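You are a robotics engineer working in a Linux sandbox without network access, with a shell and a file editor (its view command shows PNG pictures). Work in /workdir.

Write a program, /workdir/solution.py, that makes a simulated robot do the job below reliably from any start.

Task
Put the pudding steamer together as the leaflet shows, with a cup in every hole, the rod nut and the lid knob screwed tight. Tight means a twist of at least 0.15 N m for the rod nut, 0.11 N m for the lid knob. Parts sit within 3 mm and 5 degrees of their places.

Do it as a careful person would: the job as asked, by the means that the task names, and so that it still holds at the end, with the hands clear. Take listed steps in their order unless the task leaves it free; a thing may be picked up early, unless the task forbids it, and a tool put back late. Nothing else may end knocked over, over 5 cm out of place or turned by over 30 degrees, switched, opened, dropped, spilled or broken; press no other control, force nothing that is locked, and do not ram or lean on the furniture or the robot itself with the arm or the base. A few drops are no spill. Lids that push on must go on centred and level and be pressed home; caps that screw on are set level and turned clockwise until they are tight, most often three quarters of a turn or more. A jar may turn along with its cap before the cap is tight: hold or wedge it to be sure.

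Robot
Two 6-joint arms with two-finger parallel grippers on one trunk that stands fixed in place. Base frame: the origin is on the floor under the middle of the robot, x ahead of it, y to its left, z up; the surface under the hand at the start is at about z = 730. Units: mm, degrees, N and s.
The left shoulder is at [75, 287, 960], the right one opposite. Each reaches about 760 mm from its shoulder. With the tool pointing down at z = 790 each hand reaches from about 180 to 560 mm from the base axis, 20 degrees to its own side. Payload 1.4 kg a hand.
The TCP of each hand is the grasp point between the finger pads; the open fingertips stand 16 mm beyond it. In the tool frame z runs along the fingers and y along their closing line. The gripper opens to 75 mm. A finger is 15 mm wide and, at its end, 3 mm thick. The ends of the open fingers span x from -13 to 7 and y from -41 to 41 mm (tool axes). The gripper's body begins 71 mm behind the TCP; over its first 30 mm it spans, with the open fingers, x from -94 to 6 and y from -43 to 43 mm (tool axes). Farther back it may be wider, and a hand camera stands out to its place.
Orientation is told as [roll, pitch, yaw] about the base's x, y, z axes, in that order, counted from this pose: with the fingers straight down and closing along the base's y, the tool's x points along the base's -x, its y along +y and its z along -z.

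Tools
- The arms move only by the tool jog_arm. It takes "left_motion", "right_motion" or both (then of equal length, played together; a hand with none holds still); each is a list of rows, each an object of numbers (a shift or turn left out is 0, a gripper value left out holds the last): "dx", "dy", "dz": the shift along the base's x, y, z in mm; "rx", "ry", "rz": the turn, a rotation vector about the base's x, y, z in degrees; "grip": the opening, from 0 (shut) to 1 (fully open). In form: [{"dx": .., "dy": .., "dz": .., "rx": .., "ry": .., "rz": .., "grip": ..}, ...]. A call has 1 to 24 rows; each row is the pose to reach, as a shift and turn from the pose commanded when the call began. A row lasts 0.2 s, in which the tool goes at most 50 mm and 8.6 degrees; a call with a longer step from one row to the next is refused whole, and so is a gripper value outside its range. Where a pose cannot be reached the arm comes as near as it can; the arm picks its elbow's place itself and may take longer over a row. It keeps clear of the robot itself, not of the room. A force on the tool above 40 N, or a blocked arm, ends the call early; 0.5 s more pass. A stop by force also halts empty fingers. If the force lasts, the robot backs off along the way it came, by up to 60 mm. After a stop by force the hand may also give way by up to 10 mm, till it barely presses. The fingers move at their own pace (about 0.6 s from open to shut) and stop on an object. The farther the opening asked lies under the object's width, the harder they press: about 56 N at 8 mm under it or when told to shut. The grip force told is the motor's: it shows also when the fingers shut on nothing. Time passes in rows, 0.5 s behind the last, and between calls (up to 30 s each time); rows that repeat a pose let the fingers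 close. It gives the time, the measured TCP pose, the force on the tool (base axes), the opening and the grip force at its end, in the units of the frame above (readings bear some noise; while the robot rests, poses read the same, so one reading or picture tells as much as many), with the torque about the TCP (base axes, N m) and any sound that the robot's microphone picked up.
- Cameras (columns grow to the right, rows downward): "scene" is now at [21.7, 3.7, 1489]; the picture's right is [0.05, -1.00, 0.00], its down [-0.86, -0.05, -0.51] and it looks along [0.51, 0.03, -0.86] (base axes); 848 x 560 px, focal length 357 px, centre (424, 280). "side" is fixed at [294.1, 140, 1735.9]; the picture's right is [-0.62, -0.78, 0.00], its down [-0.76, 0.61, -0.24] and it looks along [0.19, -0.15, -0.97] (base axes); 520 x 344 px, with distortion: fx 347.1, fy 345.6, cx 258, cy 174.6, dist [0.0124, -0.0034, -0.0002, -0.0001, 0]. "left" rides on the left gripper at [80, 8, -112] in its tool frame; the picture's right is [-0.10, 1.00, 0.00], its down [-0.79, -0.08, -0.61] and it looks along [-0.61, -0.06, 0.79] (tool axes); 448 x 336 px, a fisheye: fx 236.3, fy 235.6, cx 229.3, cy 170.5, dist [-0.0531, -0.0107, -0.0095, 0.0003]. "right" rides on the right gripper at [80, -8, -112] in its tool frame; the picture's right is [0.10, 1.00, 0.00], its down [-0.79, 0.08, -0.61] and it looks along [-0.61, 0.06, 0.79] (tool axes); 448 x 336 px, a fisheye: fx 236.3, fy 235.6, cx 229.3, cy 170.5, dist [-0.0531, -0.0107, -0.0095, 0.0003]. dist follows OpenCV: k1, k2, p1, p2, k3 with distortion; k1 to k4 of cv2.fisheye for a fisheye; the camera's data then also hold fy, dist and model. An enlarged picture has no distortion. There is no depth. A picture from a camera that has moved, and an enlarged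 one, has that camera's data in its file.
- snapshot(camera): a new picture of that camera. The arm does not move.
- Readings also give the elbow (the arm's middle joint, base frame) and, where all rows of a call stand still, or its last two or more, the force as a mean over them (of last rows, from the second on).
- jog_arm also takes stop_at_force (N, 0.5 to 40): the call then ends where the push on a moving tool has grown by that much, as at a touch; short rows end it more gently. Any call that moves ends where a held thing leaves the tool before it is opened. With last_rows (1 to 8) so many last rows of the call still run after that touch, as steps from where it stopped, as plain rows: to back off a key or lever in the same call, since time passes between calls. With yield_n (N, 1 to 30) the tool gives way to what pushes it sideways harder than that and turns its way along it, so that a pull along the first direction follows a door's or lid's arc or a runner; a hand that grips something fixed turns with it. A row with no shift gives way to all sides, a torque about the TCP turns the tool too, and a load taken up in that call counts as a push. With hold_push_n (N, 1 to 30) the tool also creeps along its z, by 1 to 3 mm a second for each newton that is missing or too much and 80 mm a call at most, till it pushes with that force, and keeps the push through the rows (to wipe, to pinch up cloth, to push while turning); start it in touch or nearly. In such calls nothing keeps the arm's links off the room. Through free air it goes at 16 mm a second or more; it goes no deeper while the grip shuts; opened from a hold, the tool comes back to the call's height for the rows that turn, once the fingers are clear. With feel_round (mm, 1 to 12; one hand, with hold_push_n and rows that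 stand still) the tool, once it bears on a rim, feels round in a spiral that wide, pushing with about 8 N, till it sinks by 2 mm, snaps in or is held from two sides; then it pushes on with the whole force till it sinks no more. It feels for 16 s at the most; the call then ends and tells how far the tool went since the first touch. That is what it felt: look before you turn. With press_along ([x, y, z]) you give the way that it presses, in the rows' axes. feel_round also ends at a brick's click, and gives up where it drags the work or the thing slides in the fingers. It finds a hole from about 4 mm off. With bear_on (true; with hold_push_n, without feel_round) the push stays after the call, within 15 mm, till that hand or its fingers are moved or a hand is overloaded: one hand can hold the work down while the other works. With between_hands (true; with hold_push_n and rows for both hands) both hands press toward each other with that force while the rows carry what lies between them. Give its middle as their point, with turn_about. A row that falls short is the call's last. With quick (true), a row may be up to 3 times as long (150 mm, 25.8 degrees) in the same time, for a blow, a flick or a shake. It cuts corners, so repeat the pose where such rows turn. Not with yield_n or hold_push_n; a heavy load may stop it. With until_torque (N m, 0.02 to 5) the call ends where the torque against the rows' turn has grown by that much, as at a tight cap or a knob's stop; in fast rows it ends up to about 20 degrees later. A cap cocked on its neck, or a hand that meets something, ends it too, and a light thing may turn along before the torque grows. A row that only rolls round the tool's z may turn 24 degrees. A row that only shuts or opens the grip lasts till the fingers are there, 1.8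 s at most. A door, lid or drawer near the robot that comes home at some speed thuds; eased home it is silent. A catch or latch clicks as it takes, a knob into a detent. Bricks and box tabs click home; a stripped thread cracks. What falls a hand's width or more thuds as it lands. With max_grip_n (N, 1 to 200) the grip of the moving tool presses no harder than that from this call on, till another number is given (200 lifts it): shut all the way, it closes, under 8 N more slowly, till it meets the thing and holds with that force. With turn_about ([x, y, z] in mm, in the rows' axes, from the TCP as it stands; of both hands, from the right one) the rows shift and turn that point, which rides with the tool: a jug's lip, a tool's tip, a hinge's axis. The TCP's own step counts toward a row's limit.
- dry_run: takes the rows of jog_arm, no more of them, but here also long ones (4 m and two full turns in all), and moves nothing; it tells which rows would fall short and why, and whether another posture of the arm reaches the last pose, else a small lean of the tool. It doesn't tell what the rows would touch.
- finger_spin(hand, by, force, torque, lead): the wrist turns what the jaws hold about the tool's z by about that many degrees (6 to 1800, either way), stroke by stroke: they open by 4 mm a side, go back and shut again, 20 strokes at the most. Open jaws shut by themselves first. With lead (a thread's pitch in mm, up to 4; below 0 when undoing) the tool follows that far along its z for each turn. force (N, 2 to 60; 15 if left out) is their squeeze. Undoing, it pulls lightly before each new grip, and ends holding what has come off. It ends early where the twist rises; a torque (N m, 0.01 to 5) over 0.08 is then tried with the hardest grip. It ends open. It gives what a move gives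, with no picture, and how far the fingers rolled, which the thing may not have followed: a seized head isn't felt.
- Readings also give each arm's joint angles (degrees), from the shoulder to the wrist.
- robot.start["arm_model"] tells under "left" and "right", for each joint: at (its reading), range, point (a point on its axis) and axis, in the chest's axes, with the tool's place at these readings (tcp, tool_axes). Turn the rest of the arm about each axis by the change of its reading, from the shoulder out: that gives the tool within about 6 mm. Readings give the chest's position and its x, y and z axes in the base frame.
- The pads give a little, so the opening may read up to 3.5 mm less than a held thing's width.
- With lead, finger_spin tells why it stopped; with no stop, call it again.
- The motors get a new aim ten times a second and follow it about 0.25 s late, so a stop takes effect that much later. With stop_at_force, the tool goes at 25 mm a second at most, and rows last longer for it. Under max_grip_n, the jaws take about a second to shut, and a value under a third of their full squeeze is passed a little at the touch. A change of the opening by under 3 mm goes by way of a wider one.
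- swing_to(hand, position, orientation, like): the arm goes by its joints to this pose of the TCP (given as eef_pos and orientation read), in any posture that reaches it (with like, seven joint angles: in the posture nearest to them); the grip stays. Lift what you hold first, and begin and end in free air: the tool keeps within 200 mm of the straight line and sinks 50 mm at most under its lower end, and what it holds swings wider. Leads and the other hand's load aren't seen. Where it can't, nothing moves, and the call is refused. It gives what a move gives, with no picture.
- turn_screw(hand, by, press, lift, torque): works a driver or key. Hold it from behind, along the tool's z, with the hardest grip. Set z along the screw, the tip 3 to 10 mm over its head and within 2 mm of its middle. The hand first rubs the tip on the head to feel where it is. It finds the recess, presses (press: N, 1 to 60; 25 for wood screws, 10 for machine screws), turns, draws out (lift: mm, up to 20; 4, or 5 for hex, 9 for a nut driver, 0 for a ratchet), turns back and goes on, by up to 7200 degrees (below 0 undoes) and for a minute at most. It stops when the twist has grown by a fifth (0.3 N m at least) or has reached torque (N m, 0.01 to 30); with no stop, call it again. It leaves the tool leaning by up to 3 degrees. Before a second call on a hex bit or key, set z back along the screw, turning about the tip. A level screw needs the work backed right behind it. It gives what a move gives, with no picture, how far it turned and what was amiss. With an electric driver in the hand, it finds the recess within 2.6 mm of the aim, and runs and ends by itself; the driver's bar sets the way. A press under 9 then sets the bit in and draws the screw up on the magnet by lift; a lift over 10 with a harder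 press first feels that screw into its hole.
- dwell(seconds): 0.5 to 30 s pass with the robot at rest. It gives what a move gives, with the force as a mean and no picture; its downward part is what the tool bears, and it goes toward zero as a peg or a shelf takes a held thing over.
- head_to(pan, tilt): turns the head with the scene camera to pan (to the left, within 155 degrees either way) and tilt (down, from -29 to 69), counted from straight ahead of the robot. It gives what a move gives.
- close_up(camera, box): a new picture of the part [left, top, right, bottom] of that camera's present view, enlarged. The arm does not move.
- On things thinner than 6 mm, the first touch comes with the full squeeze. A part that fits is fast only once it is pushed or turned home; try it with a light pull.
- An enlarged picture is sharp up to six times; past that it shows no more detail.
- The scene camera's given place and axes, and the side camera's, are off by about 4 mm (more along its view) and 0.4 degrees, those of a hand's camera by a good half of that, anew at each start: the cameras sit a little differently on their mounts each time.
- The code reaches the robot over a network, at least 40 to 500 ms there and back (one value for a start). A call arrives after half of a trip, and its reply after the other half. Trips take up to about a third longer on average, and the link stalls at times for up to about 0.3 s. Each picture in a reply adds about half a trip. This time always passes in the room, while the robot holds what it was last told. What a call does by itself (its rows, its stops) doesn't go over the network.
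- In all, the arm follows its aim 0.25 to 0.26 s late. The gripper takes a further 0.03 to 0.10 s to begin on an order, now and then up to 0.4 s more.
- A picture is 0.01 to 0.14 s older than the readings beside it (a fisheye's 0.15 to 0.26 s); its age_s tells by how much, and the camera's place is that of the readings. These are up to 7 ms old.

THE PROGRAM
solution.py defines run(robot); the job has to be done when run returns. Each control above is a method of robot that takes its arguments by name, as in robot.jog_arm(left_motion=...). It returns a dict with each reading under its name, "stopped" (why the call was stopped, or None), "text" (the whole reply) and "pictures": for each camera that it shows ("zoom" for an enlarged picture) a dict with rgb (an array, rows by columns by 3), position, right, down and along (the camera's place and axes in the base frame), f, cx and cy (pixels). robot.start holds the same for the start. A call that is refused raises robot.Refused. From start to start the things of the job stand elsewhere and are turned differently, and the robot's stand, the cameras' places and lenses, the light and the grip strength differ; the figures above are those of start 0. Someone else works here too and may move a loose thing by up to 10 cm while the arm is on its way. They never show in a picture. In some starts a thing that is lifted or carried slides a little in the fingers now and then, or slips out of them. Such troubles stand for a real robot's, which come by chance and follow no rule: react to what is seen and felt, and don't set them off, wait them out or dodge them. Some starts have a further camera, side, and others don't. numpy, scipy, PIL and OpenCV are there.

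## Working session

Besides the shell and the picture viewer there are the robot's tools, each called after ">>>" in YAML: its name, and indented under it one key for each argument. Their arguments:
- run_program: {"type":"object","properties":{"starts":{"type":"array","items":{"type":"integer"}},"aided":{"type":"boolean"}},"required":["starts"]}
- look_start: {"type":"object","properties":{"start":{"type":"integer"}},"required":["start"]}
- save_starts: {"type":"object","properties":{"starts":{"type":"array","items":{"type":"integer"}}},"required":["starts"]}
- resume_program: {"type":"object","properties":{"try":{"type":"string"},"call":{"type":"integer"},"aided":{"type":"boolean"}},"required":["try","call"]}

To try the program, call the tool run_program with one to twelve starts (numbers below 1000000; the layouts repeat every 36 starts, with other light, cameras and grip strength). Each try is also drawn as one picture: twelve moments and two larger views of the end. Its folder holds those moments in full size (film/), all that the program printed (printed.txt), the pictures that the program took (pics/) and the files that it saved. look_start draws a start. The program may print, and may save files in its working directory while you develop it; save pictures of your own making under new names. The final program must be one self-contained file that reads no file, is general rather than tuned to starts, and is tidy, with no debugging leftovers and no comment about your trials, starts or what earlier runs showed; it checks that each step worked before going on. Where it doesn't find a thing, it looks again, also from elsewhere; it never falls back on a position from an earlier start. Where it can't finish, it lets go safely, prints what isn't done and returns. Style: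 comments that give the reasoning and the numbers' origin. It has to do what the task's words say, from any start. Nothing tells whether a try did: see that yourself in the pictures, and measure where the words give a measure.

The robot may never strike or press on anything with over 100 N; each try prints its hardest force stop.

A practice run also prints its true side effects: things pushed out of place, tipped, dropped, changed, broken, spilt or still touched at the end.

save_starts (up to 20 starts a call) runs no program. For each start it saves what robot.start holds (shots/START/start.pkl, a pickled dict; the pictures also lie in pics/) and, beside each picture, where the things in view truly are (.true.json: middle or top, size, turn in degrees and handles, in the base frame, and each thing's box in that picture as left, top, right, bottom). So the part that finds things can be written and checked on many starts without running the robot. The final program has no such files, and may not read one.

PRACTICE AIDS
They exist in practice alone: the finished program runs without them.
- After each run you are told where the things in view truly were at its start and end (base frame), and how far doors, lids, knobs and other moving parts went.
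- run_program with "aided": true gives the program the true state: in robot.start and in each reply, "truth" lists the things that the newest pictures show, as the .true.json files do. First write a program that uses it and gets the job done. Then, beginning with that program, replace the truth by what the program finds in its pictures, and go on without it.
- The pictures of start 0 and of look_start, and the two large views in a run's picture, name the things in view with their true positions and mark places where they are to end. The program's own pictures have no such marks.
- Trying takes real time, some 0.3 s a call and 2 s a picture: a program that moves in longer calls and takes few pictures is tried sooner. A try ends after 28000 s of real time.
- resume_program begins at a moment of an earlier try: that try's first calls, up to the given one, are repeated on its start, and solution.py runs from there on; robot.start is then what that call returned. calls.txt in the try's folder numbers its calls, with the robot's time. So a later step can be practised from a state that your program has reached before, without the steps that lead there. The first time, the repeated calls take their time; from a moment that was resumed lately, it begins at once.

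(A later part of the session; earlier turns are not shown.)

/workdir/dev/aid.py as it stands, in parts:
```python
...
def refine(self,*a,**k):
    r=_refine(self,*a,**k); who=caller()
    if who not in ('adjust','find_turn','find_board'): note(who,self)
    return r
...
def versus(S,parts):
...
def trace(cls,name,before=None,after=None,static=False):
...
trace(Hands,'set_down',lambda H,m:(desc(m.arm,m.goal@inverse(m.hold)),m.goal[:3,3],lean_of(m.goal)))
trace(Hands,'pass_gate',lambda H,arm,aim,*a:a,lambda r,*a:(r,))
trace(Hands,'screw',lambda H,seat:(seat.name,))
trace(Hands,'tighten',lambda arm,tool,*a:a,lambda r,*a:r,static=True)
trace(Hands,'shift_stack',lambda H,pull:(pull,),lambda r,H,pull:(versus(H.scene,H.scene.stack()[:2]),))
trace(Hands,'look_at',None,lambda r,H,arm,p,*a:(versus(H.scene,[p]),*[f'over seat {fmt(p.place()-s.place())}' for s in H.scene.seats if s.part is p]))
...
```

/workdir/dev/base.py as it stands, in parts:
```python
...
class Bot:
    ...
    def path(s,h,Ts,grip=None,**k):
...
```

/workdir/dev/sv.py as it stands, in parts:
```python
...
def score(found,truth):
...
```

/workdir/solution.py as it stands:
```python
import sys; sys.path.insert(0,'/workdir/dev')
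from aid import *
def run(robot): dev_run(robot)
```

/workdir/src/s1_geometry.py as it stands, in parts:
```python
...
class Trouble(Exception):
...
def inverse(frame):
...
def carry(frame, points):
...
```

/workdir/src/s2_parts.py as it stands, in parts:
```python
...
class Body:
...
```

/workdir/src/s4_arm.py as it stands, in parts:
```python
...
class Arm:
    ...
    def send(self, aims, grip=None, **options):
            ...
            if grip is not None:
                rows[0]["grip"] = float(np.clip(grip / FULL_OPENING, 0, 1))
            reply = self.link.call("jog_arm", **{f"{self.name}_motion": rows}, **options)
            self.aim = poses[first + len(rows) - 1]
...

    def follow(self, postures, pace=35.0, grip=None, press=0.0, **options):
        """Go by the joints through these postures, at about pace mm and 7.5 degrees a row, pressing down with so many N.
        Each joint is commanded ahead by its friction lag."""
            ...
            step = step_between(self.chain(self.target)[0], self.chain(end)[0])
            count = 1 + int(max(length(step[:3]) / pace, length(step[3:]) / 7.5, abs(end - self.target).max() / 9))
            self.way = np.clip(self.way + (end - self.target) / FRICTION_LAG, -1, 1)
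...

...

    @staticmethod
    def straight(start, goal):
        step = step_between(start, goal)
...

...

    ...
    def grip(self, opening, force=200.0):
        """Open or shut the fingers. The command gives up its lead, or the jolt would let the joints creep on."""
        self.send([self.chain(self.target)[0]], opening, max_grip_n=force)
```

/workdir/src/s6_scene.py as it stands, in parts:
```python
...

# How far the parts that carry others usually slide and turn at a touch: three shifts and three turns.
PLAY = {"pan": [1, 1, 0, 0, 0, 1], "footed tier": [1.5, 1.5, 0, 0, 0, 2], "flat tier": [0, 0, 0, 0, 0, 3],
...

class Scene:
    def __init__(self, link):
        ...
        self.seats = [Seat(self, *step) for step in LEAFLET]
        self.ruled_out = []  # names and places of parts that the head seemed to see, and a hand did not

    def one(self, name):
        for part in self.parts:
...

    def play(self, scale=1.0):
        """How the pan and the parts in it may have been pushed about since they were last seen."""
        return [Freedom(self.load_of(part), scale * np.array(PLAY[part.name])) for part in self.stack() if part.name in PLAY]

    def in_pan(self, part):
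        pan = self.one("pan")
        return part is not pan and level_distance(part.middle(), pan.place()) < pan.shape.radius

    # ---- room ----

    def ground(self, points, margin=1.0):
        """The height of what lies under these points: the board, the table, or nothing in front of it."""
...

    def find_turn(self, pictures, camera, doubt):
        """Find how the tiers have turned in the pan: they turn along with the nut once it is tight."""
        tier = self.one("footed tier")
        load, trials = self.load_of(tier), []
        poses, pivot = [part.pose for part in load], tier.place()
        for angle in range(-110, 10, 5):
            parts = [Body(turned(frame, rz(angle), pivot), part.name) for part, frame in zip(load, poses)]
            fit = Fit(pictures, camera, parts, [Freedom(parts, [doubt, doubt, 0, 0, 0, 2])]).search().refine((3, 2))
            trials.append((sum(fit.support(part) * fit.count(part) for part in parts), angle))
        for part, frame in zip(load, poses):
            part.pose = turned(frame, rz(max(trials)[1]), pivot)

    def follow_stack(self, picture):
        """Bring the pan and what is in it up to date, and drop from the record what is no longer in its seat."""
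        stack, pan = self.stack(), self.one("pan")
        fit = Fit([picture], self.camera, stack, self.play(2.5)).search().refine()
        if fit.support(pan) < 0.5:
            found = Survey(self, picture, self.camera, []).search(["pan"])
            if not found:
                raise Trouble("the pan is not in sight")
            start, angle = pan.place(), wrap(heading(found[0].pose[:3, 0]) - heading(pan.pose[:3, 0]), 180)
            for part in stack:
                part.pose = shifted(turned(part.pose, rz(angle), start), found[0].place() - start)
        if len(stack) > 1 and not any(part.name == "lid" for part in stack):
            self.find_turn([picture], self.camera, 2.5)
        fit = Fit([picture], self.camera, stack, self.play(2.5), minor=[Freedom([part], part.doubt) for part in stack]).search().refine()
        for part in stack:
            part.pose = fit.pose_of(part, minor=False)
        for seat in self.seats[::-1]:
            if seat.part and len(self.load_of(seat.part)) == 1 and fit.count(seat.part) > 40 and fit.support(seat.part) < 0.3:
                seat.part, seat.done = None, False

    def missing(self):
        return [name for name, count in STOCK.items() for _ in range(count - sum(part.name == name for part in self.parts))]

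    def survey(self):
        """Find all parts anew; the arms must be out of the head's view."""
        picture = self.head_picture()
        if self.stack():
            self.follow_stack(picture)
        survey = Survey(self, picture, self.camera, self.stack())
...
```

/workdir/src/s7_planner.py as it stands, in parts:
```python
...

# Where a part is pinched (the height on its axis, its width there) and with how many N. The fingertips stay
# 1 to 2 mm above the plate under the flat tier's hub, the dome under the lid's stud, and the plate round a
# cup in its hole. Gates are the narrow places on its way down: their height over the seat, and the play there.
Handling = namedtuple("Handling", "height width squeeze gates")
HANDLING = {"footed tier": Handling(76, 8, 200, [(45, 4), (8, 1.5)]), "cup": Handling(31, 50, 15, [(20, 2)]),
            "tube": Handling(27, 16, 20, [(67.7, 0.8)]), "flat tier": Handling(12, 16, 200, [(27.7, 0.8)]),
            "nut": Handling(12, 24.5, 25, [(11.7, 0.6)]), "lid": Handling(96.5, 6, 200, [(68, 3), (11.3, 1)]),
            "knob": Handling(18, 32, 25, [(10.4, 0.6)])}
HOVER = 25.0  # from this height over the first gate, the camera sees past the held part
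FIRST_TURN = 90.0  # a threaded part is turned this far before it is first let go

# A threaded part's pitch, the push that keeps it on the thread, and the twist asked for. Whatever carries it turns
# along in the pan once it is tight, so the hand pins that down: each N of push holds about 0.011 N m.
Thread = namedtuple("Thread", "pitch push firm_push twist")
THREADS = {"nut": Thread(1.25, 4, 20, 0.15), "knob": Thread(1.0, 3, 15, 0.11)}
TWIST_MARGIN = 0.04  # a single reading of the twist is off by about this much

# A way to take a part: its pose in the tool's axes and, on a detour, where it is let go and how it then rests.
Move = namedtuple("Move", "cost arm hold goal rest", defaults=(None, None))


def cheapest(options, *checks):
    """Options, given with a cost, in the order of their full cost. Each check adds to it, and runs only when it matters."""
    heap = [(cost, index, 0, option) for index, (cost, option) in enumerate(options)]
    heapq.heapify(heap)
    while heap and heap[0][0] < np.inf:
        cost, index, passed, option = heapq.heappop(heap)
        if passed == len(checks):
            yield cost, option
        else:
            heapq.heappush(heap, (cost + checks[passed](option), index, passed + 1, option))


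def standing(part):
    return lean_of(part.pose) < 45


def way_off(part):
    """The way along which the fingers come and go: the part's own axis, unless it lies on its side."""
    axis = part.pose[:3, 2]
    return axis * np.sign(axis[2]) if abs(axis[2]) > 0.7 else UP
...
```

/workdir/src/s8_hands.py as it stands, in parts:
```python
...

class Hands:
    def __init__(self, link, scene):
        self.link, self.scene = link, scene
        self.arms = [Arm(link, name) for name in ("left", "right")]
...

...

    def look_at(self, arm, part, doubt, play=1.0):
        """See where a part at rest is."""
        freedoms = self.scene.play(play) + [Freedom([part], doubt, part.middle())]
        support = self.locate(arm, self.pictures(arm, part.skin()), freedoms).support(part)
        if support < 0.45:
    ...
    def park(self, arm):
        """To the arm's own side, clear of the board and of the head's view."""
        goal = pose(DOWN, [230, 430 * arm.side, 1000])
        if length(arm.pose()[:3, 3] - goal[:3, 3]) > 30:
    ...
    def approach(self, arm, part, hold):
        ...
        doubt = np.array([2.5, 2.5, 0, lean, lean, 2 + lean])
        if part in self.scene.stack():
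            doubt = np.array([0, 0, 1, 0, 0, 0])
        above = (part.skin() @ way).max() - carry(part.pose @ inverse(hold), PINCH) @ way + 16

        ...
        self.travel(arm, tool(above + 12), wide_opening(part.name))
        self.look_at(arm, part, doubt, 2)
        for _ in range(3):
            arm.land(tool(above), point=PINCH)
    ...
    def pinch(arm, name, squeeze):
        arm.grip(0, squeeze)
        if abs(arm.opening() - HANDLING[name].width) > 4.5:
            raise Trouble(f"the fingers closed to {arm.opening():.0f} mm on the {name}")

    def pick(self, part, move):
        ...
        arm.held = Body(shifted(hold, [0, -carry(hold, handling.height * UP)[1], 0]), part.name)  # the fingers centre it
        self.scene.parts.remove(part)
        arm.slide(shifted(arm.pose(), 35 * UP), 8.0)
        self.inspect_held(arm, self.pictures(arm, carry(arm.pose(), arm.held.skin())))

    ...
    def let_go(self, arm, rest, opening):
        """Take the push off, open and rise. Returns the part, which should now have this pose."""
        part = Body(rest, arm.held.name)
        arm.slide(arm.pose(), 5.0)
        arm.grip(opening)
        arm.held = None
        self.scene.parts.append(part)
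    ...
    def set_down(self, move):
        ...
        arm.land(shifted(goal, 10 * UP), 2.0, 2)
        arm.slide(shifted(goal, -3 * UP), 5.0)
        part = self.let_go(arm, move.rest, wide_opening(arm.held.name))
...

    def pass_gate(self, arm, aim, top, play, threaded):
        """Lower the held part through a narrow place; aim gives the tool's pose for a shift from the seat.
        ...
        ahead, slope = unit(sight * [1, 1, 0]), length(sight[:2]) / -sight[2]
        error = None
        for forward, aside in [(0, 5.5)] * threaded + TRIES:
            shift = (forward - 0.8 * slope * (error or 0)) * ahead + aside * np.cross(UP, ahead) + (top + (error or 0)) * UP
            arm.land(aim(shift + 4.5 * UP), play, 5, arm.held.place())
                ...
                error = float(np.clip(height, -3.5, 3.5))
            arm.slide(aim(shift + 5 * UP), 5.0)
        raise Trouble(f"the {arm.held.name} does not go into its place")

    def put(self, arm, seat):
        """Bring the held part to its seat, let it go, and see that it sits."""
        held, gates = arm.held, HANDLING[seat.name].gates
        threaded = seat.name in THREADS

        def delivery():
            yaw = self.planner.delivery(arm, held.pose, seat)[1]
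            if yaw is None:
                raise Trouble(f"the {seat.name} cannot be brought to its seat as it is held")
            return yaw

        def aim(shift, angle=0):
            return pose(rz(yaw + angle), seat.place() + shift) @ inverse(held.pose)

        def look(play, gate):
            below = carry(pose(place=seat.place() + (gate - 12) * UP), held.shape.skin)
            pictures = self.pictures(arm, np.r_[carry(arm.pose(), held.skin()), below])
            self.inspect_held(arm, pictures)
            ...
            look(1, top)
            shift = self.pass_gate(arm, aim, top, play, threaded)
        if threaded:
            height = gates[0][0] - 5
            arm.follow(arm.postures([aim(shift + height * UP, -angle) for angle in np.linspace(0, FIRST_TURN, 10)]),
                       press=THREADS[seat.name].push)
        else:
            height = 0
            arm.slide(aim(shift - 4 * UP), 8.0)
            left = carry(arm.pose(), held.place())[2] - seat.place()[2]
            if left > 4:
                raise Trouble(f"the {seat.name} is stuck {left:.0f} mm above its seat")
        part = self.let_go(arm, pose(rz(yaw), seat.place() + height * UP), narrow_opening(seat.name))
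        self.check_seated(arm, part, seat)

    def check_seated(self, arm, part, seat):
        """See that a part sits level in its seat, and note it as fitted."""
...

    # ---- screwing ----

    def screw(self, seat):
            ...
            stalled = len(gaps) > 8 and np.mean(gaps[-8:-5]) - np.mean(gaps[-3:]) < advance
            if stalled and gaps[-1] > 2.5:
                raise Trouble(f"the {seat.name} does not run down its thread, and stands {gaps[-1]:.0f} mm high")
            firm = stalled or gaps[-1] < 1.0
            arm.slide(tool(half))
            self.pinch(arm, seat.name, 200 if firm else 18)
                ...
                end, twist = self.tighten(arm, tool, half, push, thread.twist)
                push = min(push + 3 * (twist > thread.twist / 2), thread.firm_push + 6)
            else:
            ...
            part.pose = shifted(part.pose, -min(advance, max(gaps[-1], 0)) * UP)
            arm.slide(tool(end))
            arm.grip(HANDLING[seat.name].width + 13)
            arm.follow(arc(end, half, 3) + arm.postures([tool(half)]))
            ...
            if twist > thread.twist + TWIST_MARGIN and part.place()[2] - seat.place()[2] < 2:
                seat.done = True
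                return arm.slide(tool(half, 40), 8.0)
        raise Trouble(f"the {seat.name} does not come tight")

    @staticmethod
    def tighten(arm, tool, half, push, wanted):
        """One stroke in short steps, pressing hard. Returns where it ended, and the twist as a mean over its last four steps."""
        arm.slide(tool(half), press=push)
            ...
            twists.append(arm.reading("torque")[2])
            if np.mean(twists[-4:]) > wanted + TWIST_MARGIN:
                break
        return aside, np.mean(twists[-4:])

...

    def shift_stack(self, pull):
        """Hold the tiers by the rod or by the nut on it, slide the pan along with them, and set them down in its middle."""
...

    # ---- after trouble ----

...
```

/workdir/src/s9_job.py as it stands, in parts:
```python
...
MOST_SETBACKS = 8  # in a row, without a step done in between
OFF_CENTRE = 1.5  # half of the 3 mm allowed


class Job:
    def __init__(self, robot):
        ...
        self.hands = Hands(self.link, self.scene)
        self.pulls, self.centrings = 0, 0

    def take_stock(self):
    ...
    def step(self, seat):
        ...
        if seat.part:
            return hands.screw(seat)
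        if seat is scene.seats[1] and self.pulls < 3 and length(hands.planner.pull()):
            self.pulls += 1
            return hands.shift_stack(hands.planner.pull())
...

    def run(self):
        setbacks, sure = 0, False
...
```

```bash
cd /workdir; cp -r src /tmp/src_v1; python - <<'E'
def edit(f,*pairs):
    s=open(f).read()
    for a,b in pairs:
        assert s.count(a)==1,(f,a,s.count(a))
        s=s.replace(a,b)
    open(f,'w').write(s)
def between(f,a,b,new):
    s=open(f).read(); i=s.index(a); j=s.index(b,i) if b else len(s); open(f,'w').write(s[:i]+new+s[j:])

edit('src/s4_arm.py',
("""                rows[0]["grip"] = float(np.clip(grip / FULL_OPENING, 0, 1))
""","""                rows[min(1, len(rows) - 1)]["grip"] = float(np.clip(grip / FULL_OPENING, 0, 1))
"""),
("abs(end - self.target).max() / 9))","abs(end - self.target).max() / 7.5))"),
("at about pace mm and 7.5 degrees a row","at up to pace mm and 7.5 degrees a row"),
("""        \"\"\"Open or shut the fingers. The command gives up its lead, or the jolt would let the joints creep on.\"\"\"
        self.send([self.chain(self.target)[0]], opening, max_grip_n=force)""",
"""        \"\"\"Open or shut the fingers, in a row of their own, which lasts till they are there. Before that, the
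        command gives up its lead and its push, or the jolt would let the joints creep on.\"\"\"
        self.send([self.chain(self.target)[0]] * 3, opening, max_grip_n=force)"""))

# ---- scene
between('src/s6_scene.py',"# How far the parts that carry","class Scene:",'''# Where a part is pinched (the height on its axis, its width there) and with how many N. The fingertips stay
# 1 to 2 mm above the plate under the flat tier's hub, the dome under the lid's stud, and the plate round a
# cup in its hole. Gates are the narrow places on its way down: their height over the seat, and the play there.
Handling = namedtuple("Handling", "height width squeeze gates")
HANDLING = {"footed tier": Handling(76, 8, 200, [(45, 4), (8, 1.5)]), "cup": Handling(31, 50, 15, [(20, 2)]),
            "tube": Handling(27, 16, 20, [(67.7, 0.8)]), "flat tier": Handling(12, 16, 200, [(27.7, 0.8)]),
            "nut": Handling(12, 24.5, 25, [(11.7, 0.6)]), "lid": Handling(96.5, 6, 200, [(68, 3), (11.3, 1)]),
            "knob": Handling(18, 32, 25, [(10.4, 0.6)])}

# A threaded part's pitch, the push that keeps it on the thread, and the twist asked for. Whatever carries it turns
# along in the pan once it is tight, so the hand pins that down: each N of firm push holds about 0.01 N m.
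Thread = namedtuple("Thread", "pitch push firm_push twist")
THREADS = {"nut": Thread(1.25, 4, 23, 0.15), "knob": Thread(1.0, 3, 17, 0.11)}


def yaw_of(part):
    return heading(part.pose[:3, 0])


class Seat:
    """The place of one part in the steamer."""

    def __init__(self, scene, name, base, point):
        self.scene, self.name, self.base, self.point = scene, name, base, point
        self.part, self.done = None, False  # a threaded part is in its seat before that step is done

    def place(self):
        return carry(self.scene.one(self.base).pose, self.point)

    def target(self):
        """Where to aim. The flat tier turns at a touch, so a cup aimed a little beside its hole brings it back
        into line with the tier below: 1.5 degrees ahead of that, as the nut will drag it by so much."""
        base, angle = self.scene.one(self.base), 0
        if self.base == "flat tier":
            angle = np.clip(wrap(yaw_of(self.scene.one("footed tier")) + 1.5 - yaw_of(base), 120), -3, 3)
        return carry(base.pose @ pose(rz(angle)), self.point)

    def yaws(self):
        """The turns that the part may have, if any matter: the leaflet shows the tiers' holes over each other."""
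        return yaw_of(self.scene.one(self.base)) + np.array([0, 120, 240]) if self.name == "flat tier" else None

    def fill(self, part):
        """Note a part as fitted if it sits level here; a threaded one need only be on its thread."""
        handling, threaded = HANDLING[self.name], self.name in THREADS
        off = part.place(handling.height) - self.place() - handling.height * UP
        if length(off[:2]) > 4.5 or off[2] > (handling.gates[0][0] - 1 if threaded else 3) or lean_of(part.pose) > 4:
            return False
        # The pan leaves the footed tier and the lid some play; everything else is centred by what carries it.
        part.pose = pose(rz(yaw_of(part)), self.place() + off * [self.base == "pan", self.base == "pan", threaded])
        part.doubt, self.part, self.done = KNOWN, part, not threaded
        return True

    def vacate(self):
        self.part, self.done = None, False


''')
between('src/s6_scene.py',"    def play(self","    def in_pan(",'''    def play(self, scale=1.0):
        """How the pan and the parts in it may have slid and turned at a touch. What is hidden is taken to have stayed:
        of the tiers, only the upper one shows its turn, and the nut ties the lower one to it."""
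        fitted = {part.name for part in self.stack()}
        doubts = {"pan": (1, 1), "lid": (1, 0)} if "lid" in fitted else {"pan": (1, 1), "footed tier": (1.5, 2)}
        if "flat tier" in fitted and "nut" not in fitted:
            doubts.update({"footed tier": (1.5, 0), "flat tier": (0, 2)})
        return [Freedom(self.load_of(self.one(name)), scale * np.array([shift, shift, 0, 0, 0, angle]))
                for name, (shift, angle) in doubts.items() if name in fitted]

''')
between('src/s6_scene.py',"    def find_turn(",None,'''    def find_turn(self, pictures, camera, doubt):
        """Find how the tiers have turned in the pan: they turn along with the nut once it is tight."""
        tier = self.one("footed tier")
        load, trials = self.load_of(tier), []
        poses, pivot = [part.pose for part in load], tier.place()
        for angle in range(-110, 10, 5):
            parts = [Body(turned(frame, rz(angle), pivot), part.name) for part, frame in zip(load, poses)]
            fit = Fit(pictures, camera, parts, [Freedom(parts, [doubt, doubt, 0, 0, 0, 2])], [self.one("pan")]).search().refine((3, 2))
            trials.append((sum(fit.support(part) * fit.count(part) for part in parts), angle + 2 * fit.state[-1]))
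        for part, frame in zip(load, poses):
            part.pose = turned(frame, rz(max(trials)[1]), pivot)

    def follow_stack(self, picture):
        """Bring the pan and what is in it up to date. Returns the seats in which the part is no longer seen."""
        stack, pan = self.stack(), self.one("pan")
        if Fit([picture], self.camera, stack, self.play(2.5)).search().refine().support(pan) < 0.5:
            for found in Survey(self, picture, self.camera, []).search(["pan"]):
                start, angle = pan.place(), wrap(yaw_of(found) - yaw_of(pan), 180)
                for part in stack:
                    part.pose = shifted(turned(part.pose, rz(angle), start), found.place() - start)
        if any(part.name == "nut" for part in stack) and not any(part.name == "lid" for part in stack):
            self.find_turn([picture], self.camera, 2.5)
        fit = Fit([picture], self.camera, stack, self.play(2.5), minor=[Freedom([part], part.doubt) for part in stack]).search().refine()
        for part in stack:
            part.pose = fit.pose_of(part, minor=False)
        return [seat for seat in self.seats if seat.part and len(self.load_of(seat.part)) == 1
                and fit.count(seat.part) > 60 and fit.support(seat.part) < 0.3]

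    def search_stack(self, picture, name):
        """Look for a part that has come to rest on the steamer: in an empty seat, askew in one, or anywhere on top."""
        stack, pan = self.stack(), self.one("pan")

        def tried(frame, doubt):
            part = Body(frame, name)
            fit = Fit([picture], self.camera, [part], [Freedom([part], doubt, part.middle())], stack).search().refine()
            part.pose, part.doubt = fit.pose_of(part), np.array([1.5, 1.5, 1.5, 2, 2, 2])
            return fit.support(part) * min(1, fit.count(part) / 60), part

        found = [(0, None, None)]
        for seat in self.seats:
            if seat.name == name and not seat.part and any(part.name == seat.base for part in stack):
                for yaw, rise in itertools.product(range(0, PERIODS.get(name, 1), 15), np.arange(0, HANDLING[name].gates[0][0] + 5, 7)):
                    frame = pose(rz(yaw), seat.place() + rise * UP)
                    merit, part = tried(frame, [1, 1, 3, 0, 0, 5 * (name in PERIODS)])
                    found += [(merit + 0.08, part, seat), (*tried(frame, [4, 4, 3, 8, 8, 5 * (name in PERIODS)]), None)]
        if max(entry[0] for entry in found) < 0.7 and name in LEANS:
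            guesses = []
            for point, lean in itertools.product(level_grid(pan.pose, -60, 61, 60.5, 20.0).reshape(-1, 3), (0, *LEANS[name][:2])):
                for way in range(0, 360 if lean % 180 else 1, 30):
                    part = Body(resting(SHAPES[name], rz(way) @ ry(lean), point), name)
                    while min(other.distance(part.skin()) for other in stack) < -1:
                        part.pose = shifted(part.pose, 4 * UP)
                    fit = Fit([picture], self.camera, [part], [Freedom([part], [5, 5, 0, 0, 0, 0])], stack)
                    fit.draw()
                    guesses.append((fit.score(RANDOM.uniform(-2, 2, (80, 2)), 3, 0.3).max() * min(1, fit.count(part) / 60), part.pose))
            for _, frame in sorted(guesses, key=lambda entry: -entry[0])[:25]:
                merit, part = tried(frame, [6, 6, 3, 12, 12, 12])
                found.append((merit - 0.05, part, None))
        merit, part, seat = max(found, key=lambda entry: entry[0])
        if merit > 0.6 and not any(level_distance(part.middle(), place) < 10 for _, place in self.ruled_out):
            self.parts.append(part)
            if seat:
                seat.fill(part)

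    def missing(self):
        return [name for name, count in STOCK.items() for _ in range(count - sum(part.name == name for part in self.parts))]

    def survey(self):
        """Find all parts anew; the arms must be out of the head's view."""
        picture = self.head_picture()
        doubted = self.follow_stack(picture) if self.stack() else []
        survey = Survey(self, picture, self.camera, self.stack())
        for part in self.loose():
            survey.confirm(part)
        self.parts = list(survey.known)
        for part in survey.search(self.missing() + [seat.name for seat in doubted]):
            if part.name not in self.missing():  # one too many: it has been knocked out of its seat
                seat = next(seat for seat in doubted if seat.part and seat.name == part.name)
                self.parts.remove(seat.part)
                seat.vacate()
            self.parts.append(part)
        if self.last_held in self.missing() and self.stack():
            self.search_stack(picture, self.last_held)
''')
edit('src/s6_scene.py',
("""and a hand did not
""","""and a hand did not
        self.last_held = None  # the name of the part that was picked up last
"""))

# ---- planner
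between('src/s7_planner.py',"# Where a part is pinched","# A way to take a part",'''HOVER = 25.0  # from this height over the first gate, the camera sees past the held part
FIRST_TURN = 90.0  # a threaded part is turned this far before it is first let go

''')

# ---- hands
edit('src/s8_hands.py',
("""

class Hands:""","""
TWIST_MARGIN = 0.06  # the wrist's friction adds up to 0.04 N m to the reading, and the rest is for its noise
OFF_CENTRE = 1.2  # of the 3 mm allowed; the cameras tell it to about 1 mm


class Hands:"""),
("""    def look_at(self, arm, part, doubt, play=1.0):
        \"\"\"See where a part at rest is.\"\"\"
        freedoms = self.scene.play(play) + [Freedom([part], doubt, part.middle())]
""","""    def look_at(self, arm, part, doubt, play=1.0):
        \"\"\"See where a part at rest is and, if it is on the steamer, how that has moved.\"\"\"
        freedoms = self.scene.play(play) * self.scene.in_pan(part) + [Freedom([part], doubt, part.middle())]
"""),
("""        goal = pose(DOWN, [230, 430 * arm.side, 1000])""","""        goal = pose(DOWN, [270, 470 * arm.side, 990])"""),
("""        if part in self.scene.stack():
            doubt = np.array([0, 0, 1, 0, 0, 0])
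""","""        if self.scene.in_pan(part):
            doubt = np.array([0, 0, 1, 0, 0, 0]) if part in self.scene.stack() else np.array([2.5, 2.5, 2.5, 3, 3, 3])
"""),
("""        self.look_at(arm, part, doubt, 2)
""","""        self.scene.ruled_out.append((part.name, part.middle()))
        self.look_at(arm, part, doubt, 2)
        self.scene.ruled_out.pop()
"""),
("""        arm.grip(0, squeeze)
        if abs(arm.opening() - HANDLING[name].width) > 4.5:
            raise Trouble(f"the fingers closed to {arm.opening():.0f} mm on the {name}")
""","""        for _ in range(2):  # the gripper is sometimes late
            arm.grip(0, squeeze)
            if arm.opening() < HANDLING[name].width + 2:
                break
        if abs(arm.opening() - HANDLING[name].width) > 4.5:
            raise Trouble(f"the fingers closed to {arm.opening():.0f} mm on the {name}")
"""),
("""        self.scene.parts.remove(part)
""","""        self.scene.parts.remove(part)
        self.scene.last_held = part.name
"""),
("""        \"\"\"Take the push off, open and rise. Returns the part, which should now have this pose.\"\"\"
        part = Body(rest, arm.held.name)
        arm.slide(arm.pose(), 5.0)
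        arm.grip(opening)
""","""        \"\"\"Take off any push, open and rise. Returns the part, which should now have this pose.\"\"\"
        part = Body(rest, arm.held.name)
        if arm.miss()[2] > 5:
            arm.slide(arm.pose(), 5.0)
        arm.grip(opening)
"""),
("arm.slide(shifted(goal, -3 * UP), 5.0)","arm.slide(shifted(goal, -2 * UP), 5.0)"),
("    def pass_gate(self, arm, aim, top, play, threaded):","    @staticmethod\n    def pass_gate(arm, aim, look, top, play, threaded):"),
("""        error = None
        for forward, aside in [(0, 5.5)] * threaded + TRIES:
""","""        error = None
        for count, (forward, aside) in enumerate([(0, 5.5)] * threaded + TRIES):
"""),
("""            arm.slide(aim(shift + 5 * UP), 5.0)
        raise Trouble(f"the {arm.held.name} does not go into its place")
""","""            arm.slide(aim(shift + 5 * UP), 5.0)
            if count:  # the touch may have moved the part in the fingers, or the steamer
                look(1, top)
        raise Trouble(f"the {arm.held.name} does not go into its place")

    @staticmethod
    def lower(arm, aim, shift, seat):
        \"\"\"Lower the held part from its last gate till it barely touches its seat: a push would also shove it aside.
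        Where it sticks on the way, the hand circles a little; if that does not help, its own weight may.\"\"\"
        def height():
            return carry(arm.pose(), arm.held.place())[2] - seat.place()[2]

        for _ in range(6):
            goal = max(height() - 22, -2)  # 22 mm beyond a stop, the arm presses with about 15 N
            arm.slide(aim(shift + goal * UP), 8.0)
            if height() < 4:
                return
            if height() > goal + 8:
                arm.follow(arm.postures([aim(shift + 2 * toward(angle) + (height() - 6) * UP) for angle in range(0, 720, 60)]))
"""),
("seat.place() + shift) @ inverse(held.pose)","seat.target() + shift) @ inverse(held.pose)"),
("""        def aim(shift, angle=0):""","""        def aim(shift, angle=0):"""),
("shift = self.pass_gate(arm, aim, top, play, threaded)","shift = self.pass_gate(arm, aim, look, top, play, threaded)"),
)
between('src/s8_hands.py',"        if threaded:\n            height = gates[0][0] - 5","    # ---- screwing ----",'''        if threaded:
            height = gates[0][0] - 5
            arm.follow(arm.postures([aim(shift + height * UP, -angle) for angle in np.linspace(0, FIRST_TURN, 10)]),
                       press=THREADS[seat.name].push)
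        else:
            height = 0
            self.lower(arm, aim, shift, seat)
        part = self.let_go(arm, pose(rz(yaw), seat.target() + height * UP), narrow_opening(seat.name))
        self.look_at(arm, part, [1.5, 1.5, 1.5, 1, 1, 2])
        if not seat.fill(part):
            raise Trouble(f"the {part.name} sits {length(part.place() - seat.place()):.0f} mm off its seat "
                          f"and leans by {lean_of(part.pose):.0f} degrees")

''')
edit('src/s8_hands.py',
("""            if stalled and gaps[-1] > 2.5:
""","""            if stalled and gaps[-1] > 2.5:
                if gaps[0] - gaps[-1] < 1.5 and gaps[-1] > HANDLING[seat.name].gates[0][0] - 7.5:
                    seat.vacate()  # it has never caught, and can be lifted off
"""),
("push = min(push + 3 * (twist > thread.twist / 2), thread.firm_push + 6)","push = min(push + 2 * (twist > thread.twist), thread.firm_push + 5)"),
("""            arm.slide(tool(end))
            arm.grip(HANDLING""","""            arm.slide(tool(end))
            arm.grip(HANDLING"""),
("""                seat.done = True
                return arm.slide(tool(half, 40), 8.0)
""","""                seat.done = True
                arm.slide(tool(half, 40), 8.0)
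                return
"""),
("and the twist as a mean over its last four steps","and the twist as a median of its last four steps"),
("if np.mean(twists[-4:]) > wanted","if np.median(twists[-4:]) > wanted"),
("return aside, np.mean(twists[-4:])","return aside, np.median(twists[-4:])"),
)
between('src/s8_hands.py',"    def shift_stack(","    # ---- after trouble ----",'''    def take_stack(self, move):
        """Pinch the tiers by the rod, or by the nut on it, so that the hand can make this step with them."""
        handle = next((part for part in self.scene.stack() if part.name == "nut"), self.scene.one("footed tier"))

        def strain(option):
            tools = [nudged(handle.pose, share * move) @ inverse(option[1]) for share in (0.5, 1)]
            return max(self.planner.strain(option[0], tool, narrow_opening(handle.name), 40, spare=self.scene.stack()) for tool in tools)

        for _, (arm, hold) in self.planner.grips(handle, strain):
            self.approach(arm, handle, hold)
            self.pinch(arm, handle.name, HANDLING[handle.name].squeeze)
            return arm
        raise Trouble("no arm can move the tiers")

    def leave_stack(self, arm, play):
        arm.grip(arm.opening() + 12)
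        arm.slide(shifted(arm.pose(), 35 * UP), 8.0)
        self.see_stack(arm, play)

    def see_stack(self, arm, play):
        pan = self.scene.one("pan")
        if self.locate(arm, self.pictures(arm, pan.skin()), self.scene.play(play)).support(pan) < 0.45:
            raise Trouble("the pan is not where it was expected")

    def pull_pan(self, pull):
        """Slide the pan over the board by the footed tier, which bears against its wall."""
        arm = self.take_stack(np.r_[pull, 0, 0, 0])
        start = arm.pose()
        try:
            arm.slide(shifted(start, pull), 10.0, press=2)
        finally:
            for part in self.scene.stack():
                part.pose = shifted(part.pose, (arm.pose() - start)[:3, 3] * [1, 1, 0])
        arm.slide(arm.pose())
        self.leave_stack(arm, 3)

    def tiers_off(self):
        """The step that puts the tiers in the pan's middle and, once the nut is on, turns them as the leaflet shows
        them: with a cup square to the handles. That turn is clockwise, so as not to undo the nut."""
        tier, pan = self.scene.one("footed tier"), self.scene.one("pan")
        angle = wrap(yaw_of(pan) + 30 - yaw_of(tier) + 22, 60) - 22 if any(part.name == "nut" for part in self.scene.stack()) else 0
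        return np.r_[(pan.place() - tier.place())[:2], 0, 0, 0, angle]

    def centre_tiers(self, tolerance):
        """Lift the tiers by a few mm and set them down in their place. What one try misses by, the next allows for."""
        tier, allowance = self.scene.one("footed tier"), np.zeros(6)
        for _ in range(4):
            if length(self.tiers_off()[:2]) < tolerance and abs(self.tiers_off()[5]) < 3:
                return
            arm = self.take_stack(self.tiers_off())
            self.see_stack(arm, 1.5)
            step, start, pivot = self.tiers_off(), arm.pose(), tier.place()
            arm.slide(shifted(start, 6 * UP), 4.0)
            tools = [nudged(start, share * (step + allowance), pivot) for share in np.linspace(0, 1, 8)]
            arm.follow(arm.postures([shifted(tool, 6 * UP) for tool in tools]))
            arm.land(shifted(tools[-1], 3 * UP), 0.6, 6, carry(inverse(start), pivot), 5.0)
            arm.slide(tools[-1], 4.0)
            for part in self.scene.load_of(tier):
                part.pose = nudged(part.pose, step, pivot)
            self.leave_stack(arm, 2)
            allowance[:2] += 0.7 * self.tiers_off()[:2]

''')
edit('src/s9_job.py',
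("OFF_CENTRE = 1.5  # half of the 3 mm allowed\n",""),
("        self.pulls, self.centrings = 0, 0\n","        self.pulls = 0\n"),
)
between('src/s9_job.py',"        if seat is scene.seats[1] and","    def run(self)",'''        if seat is scene.seats[1]:
            while self.pulls < 3 and length(hands.planner.pull()):
                self.pulls += 1
                hands.pull_pan(hands.planner.pull())
            hands.centre_tiers(2 * OFF_CENTRE)
        if seat.name == "lid":  # turning the nut has pushed the tiers about in the pan, and the lid will hide them
            hands.centre_tiers(OFF_CENTRE)
        move, part = hands.planner.choose(seat)
        hands.pick(part, move)
        if move.goal is None:
            hands.put(move.arm, seat)
        else:
            hands.set_down(move)

''')
edit('src/s9_job.py',
("""            return hands.screw(seat)
""","""            hands.screw(seat)
            return
"""))
edit('src/s6_scene.py',
("        return part is not pan and level_distance(part.middle(), pan.place()) < pan.shape.radius","        return bool(level_distance(part.middle(), pan.place()) < pan.shape.radius)"))
edit('dev/aid.py',
("trace(Hands,'pass_gate',lambda H,arm,aim,*a:a,lambda r,*a:(r,))","trace(Hands,'pass_gate',lambda arm,aim,look,*a:a,lambda r,*a:(r,),static=True)"),
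("trace(Hands,'shift_stack',lambda H,pull:(pull,),lambda r,H,pull:(versus(H.scene,H.scene.stack()[:2]),))","trace(Hands,'pull_pan',lambda H,pull:(pull,))\ntrace(Hands,'centre_tiers',lambda H,t:(t,H.tiers_off()))\ntrace(Hands,'see_stack',None,lambda r,H,*a:(H.tiers_off(),versus(H.scene,H.scene.stack()[:2])))"),
("('adjust','find_turn','find_board')","('adjust','find_turn','find_board','tried')"))
E
grep -n "def resting" src/*.py; grep -n "check_seated\|PLAY\|shift_stack" src/*.py; cd /tmp && python -c "
import sys; sys.path.insert(0,'/workdir/dev')
from aid import *"
```

```text
src/s7_planner.py:41:def resting(shape, axes, spot):
```

```bash
cd /workdir; wc -l src/*.py dev/*.py; cat dev/mk.sh; ls runs | tail -8
```

```text
   115 src/s1_geometry.py
   239 src/s2_parts.py
   226 src/s3_vision.py
   242 src/s4_arm.py
   229 src/s5_survey.py
   229 src/s6_scene.py
   226 src/s7_planner.py
   427 src/s8_hands.py
    70 src/s9_job.py
    18 dev/a.py
   114 dev/aid.py
    18 dev/b.py
    49 dev/ba.py
    84 dev/base.py
    58 dev/dims.py
    41 dev/err0.py
    18 dev/err1.py
    20 dev/err2.py
    10 dev/err3.py
    21 dev/exp_nut1.py
    17 dev/exp_nut2.py
    93 dev/fit0.py
    24 dev/fit1.py
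    21 dev/geo1.py
    12 dev/hist.py
    13 dev/hist2.py
    38 dev/kin.py
    38 dev/lib.py
    16 dev/lidfit.py
    23 dev/lidfit2.py
    12 dev/mont.py
    14 dev/odd.py
     6 dev/off.py
    34 dev/plan.py
    17 dev/range.py
     8 dev/refit.py
     9 dev/stiff.py
    28 dev/sv.py
    10 dev/t1.py
    25 dev/t10.py
    11 dev/t11.py
    11 dev/t12.py
    15 dev/t13.py
    12 dev/t16.py
    10 dev/t17.py
    17 dev/t2.py
    18 dev/t3.py
    36 dev/t4.py
    26 dev/t5.py
    19 dev/t6.py
    32 dev/t7.py
    13 dev/t8.py
    20 dev/t9.py
     6 dev/tr6.py
  3158 total
#!/bin/bash
# mk.sh [folder call [sure]] : development solution.py
cd /workdir
if [ -z "$1" ]; then A=""; else A=",('$1',$2),${3:-True}"; fi
printf "import sys; sys.path.insert(0,'/workdir/dev')\nfrom aid import *\ndef run(robot): dev_run(robot$A)\n" > solution.py
028_start51
028_start52
028_start53
028_start55
029_start1
029_start10
029_start6
029_start8
```

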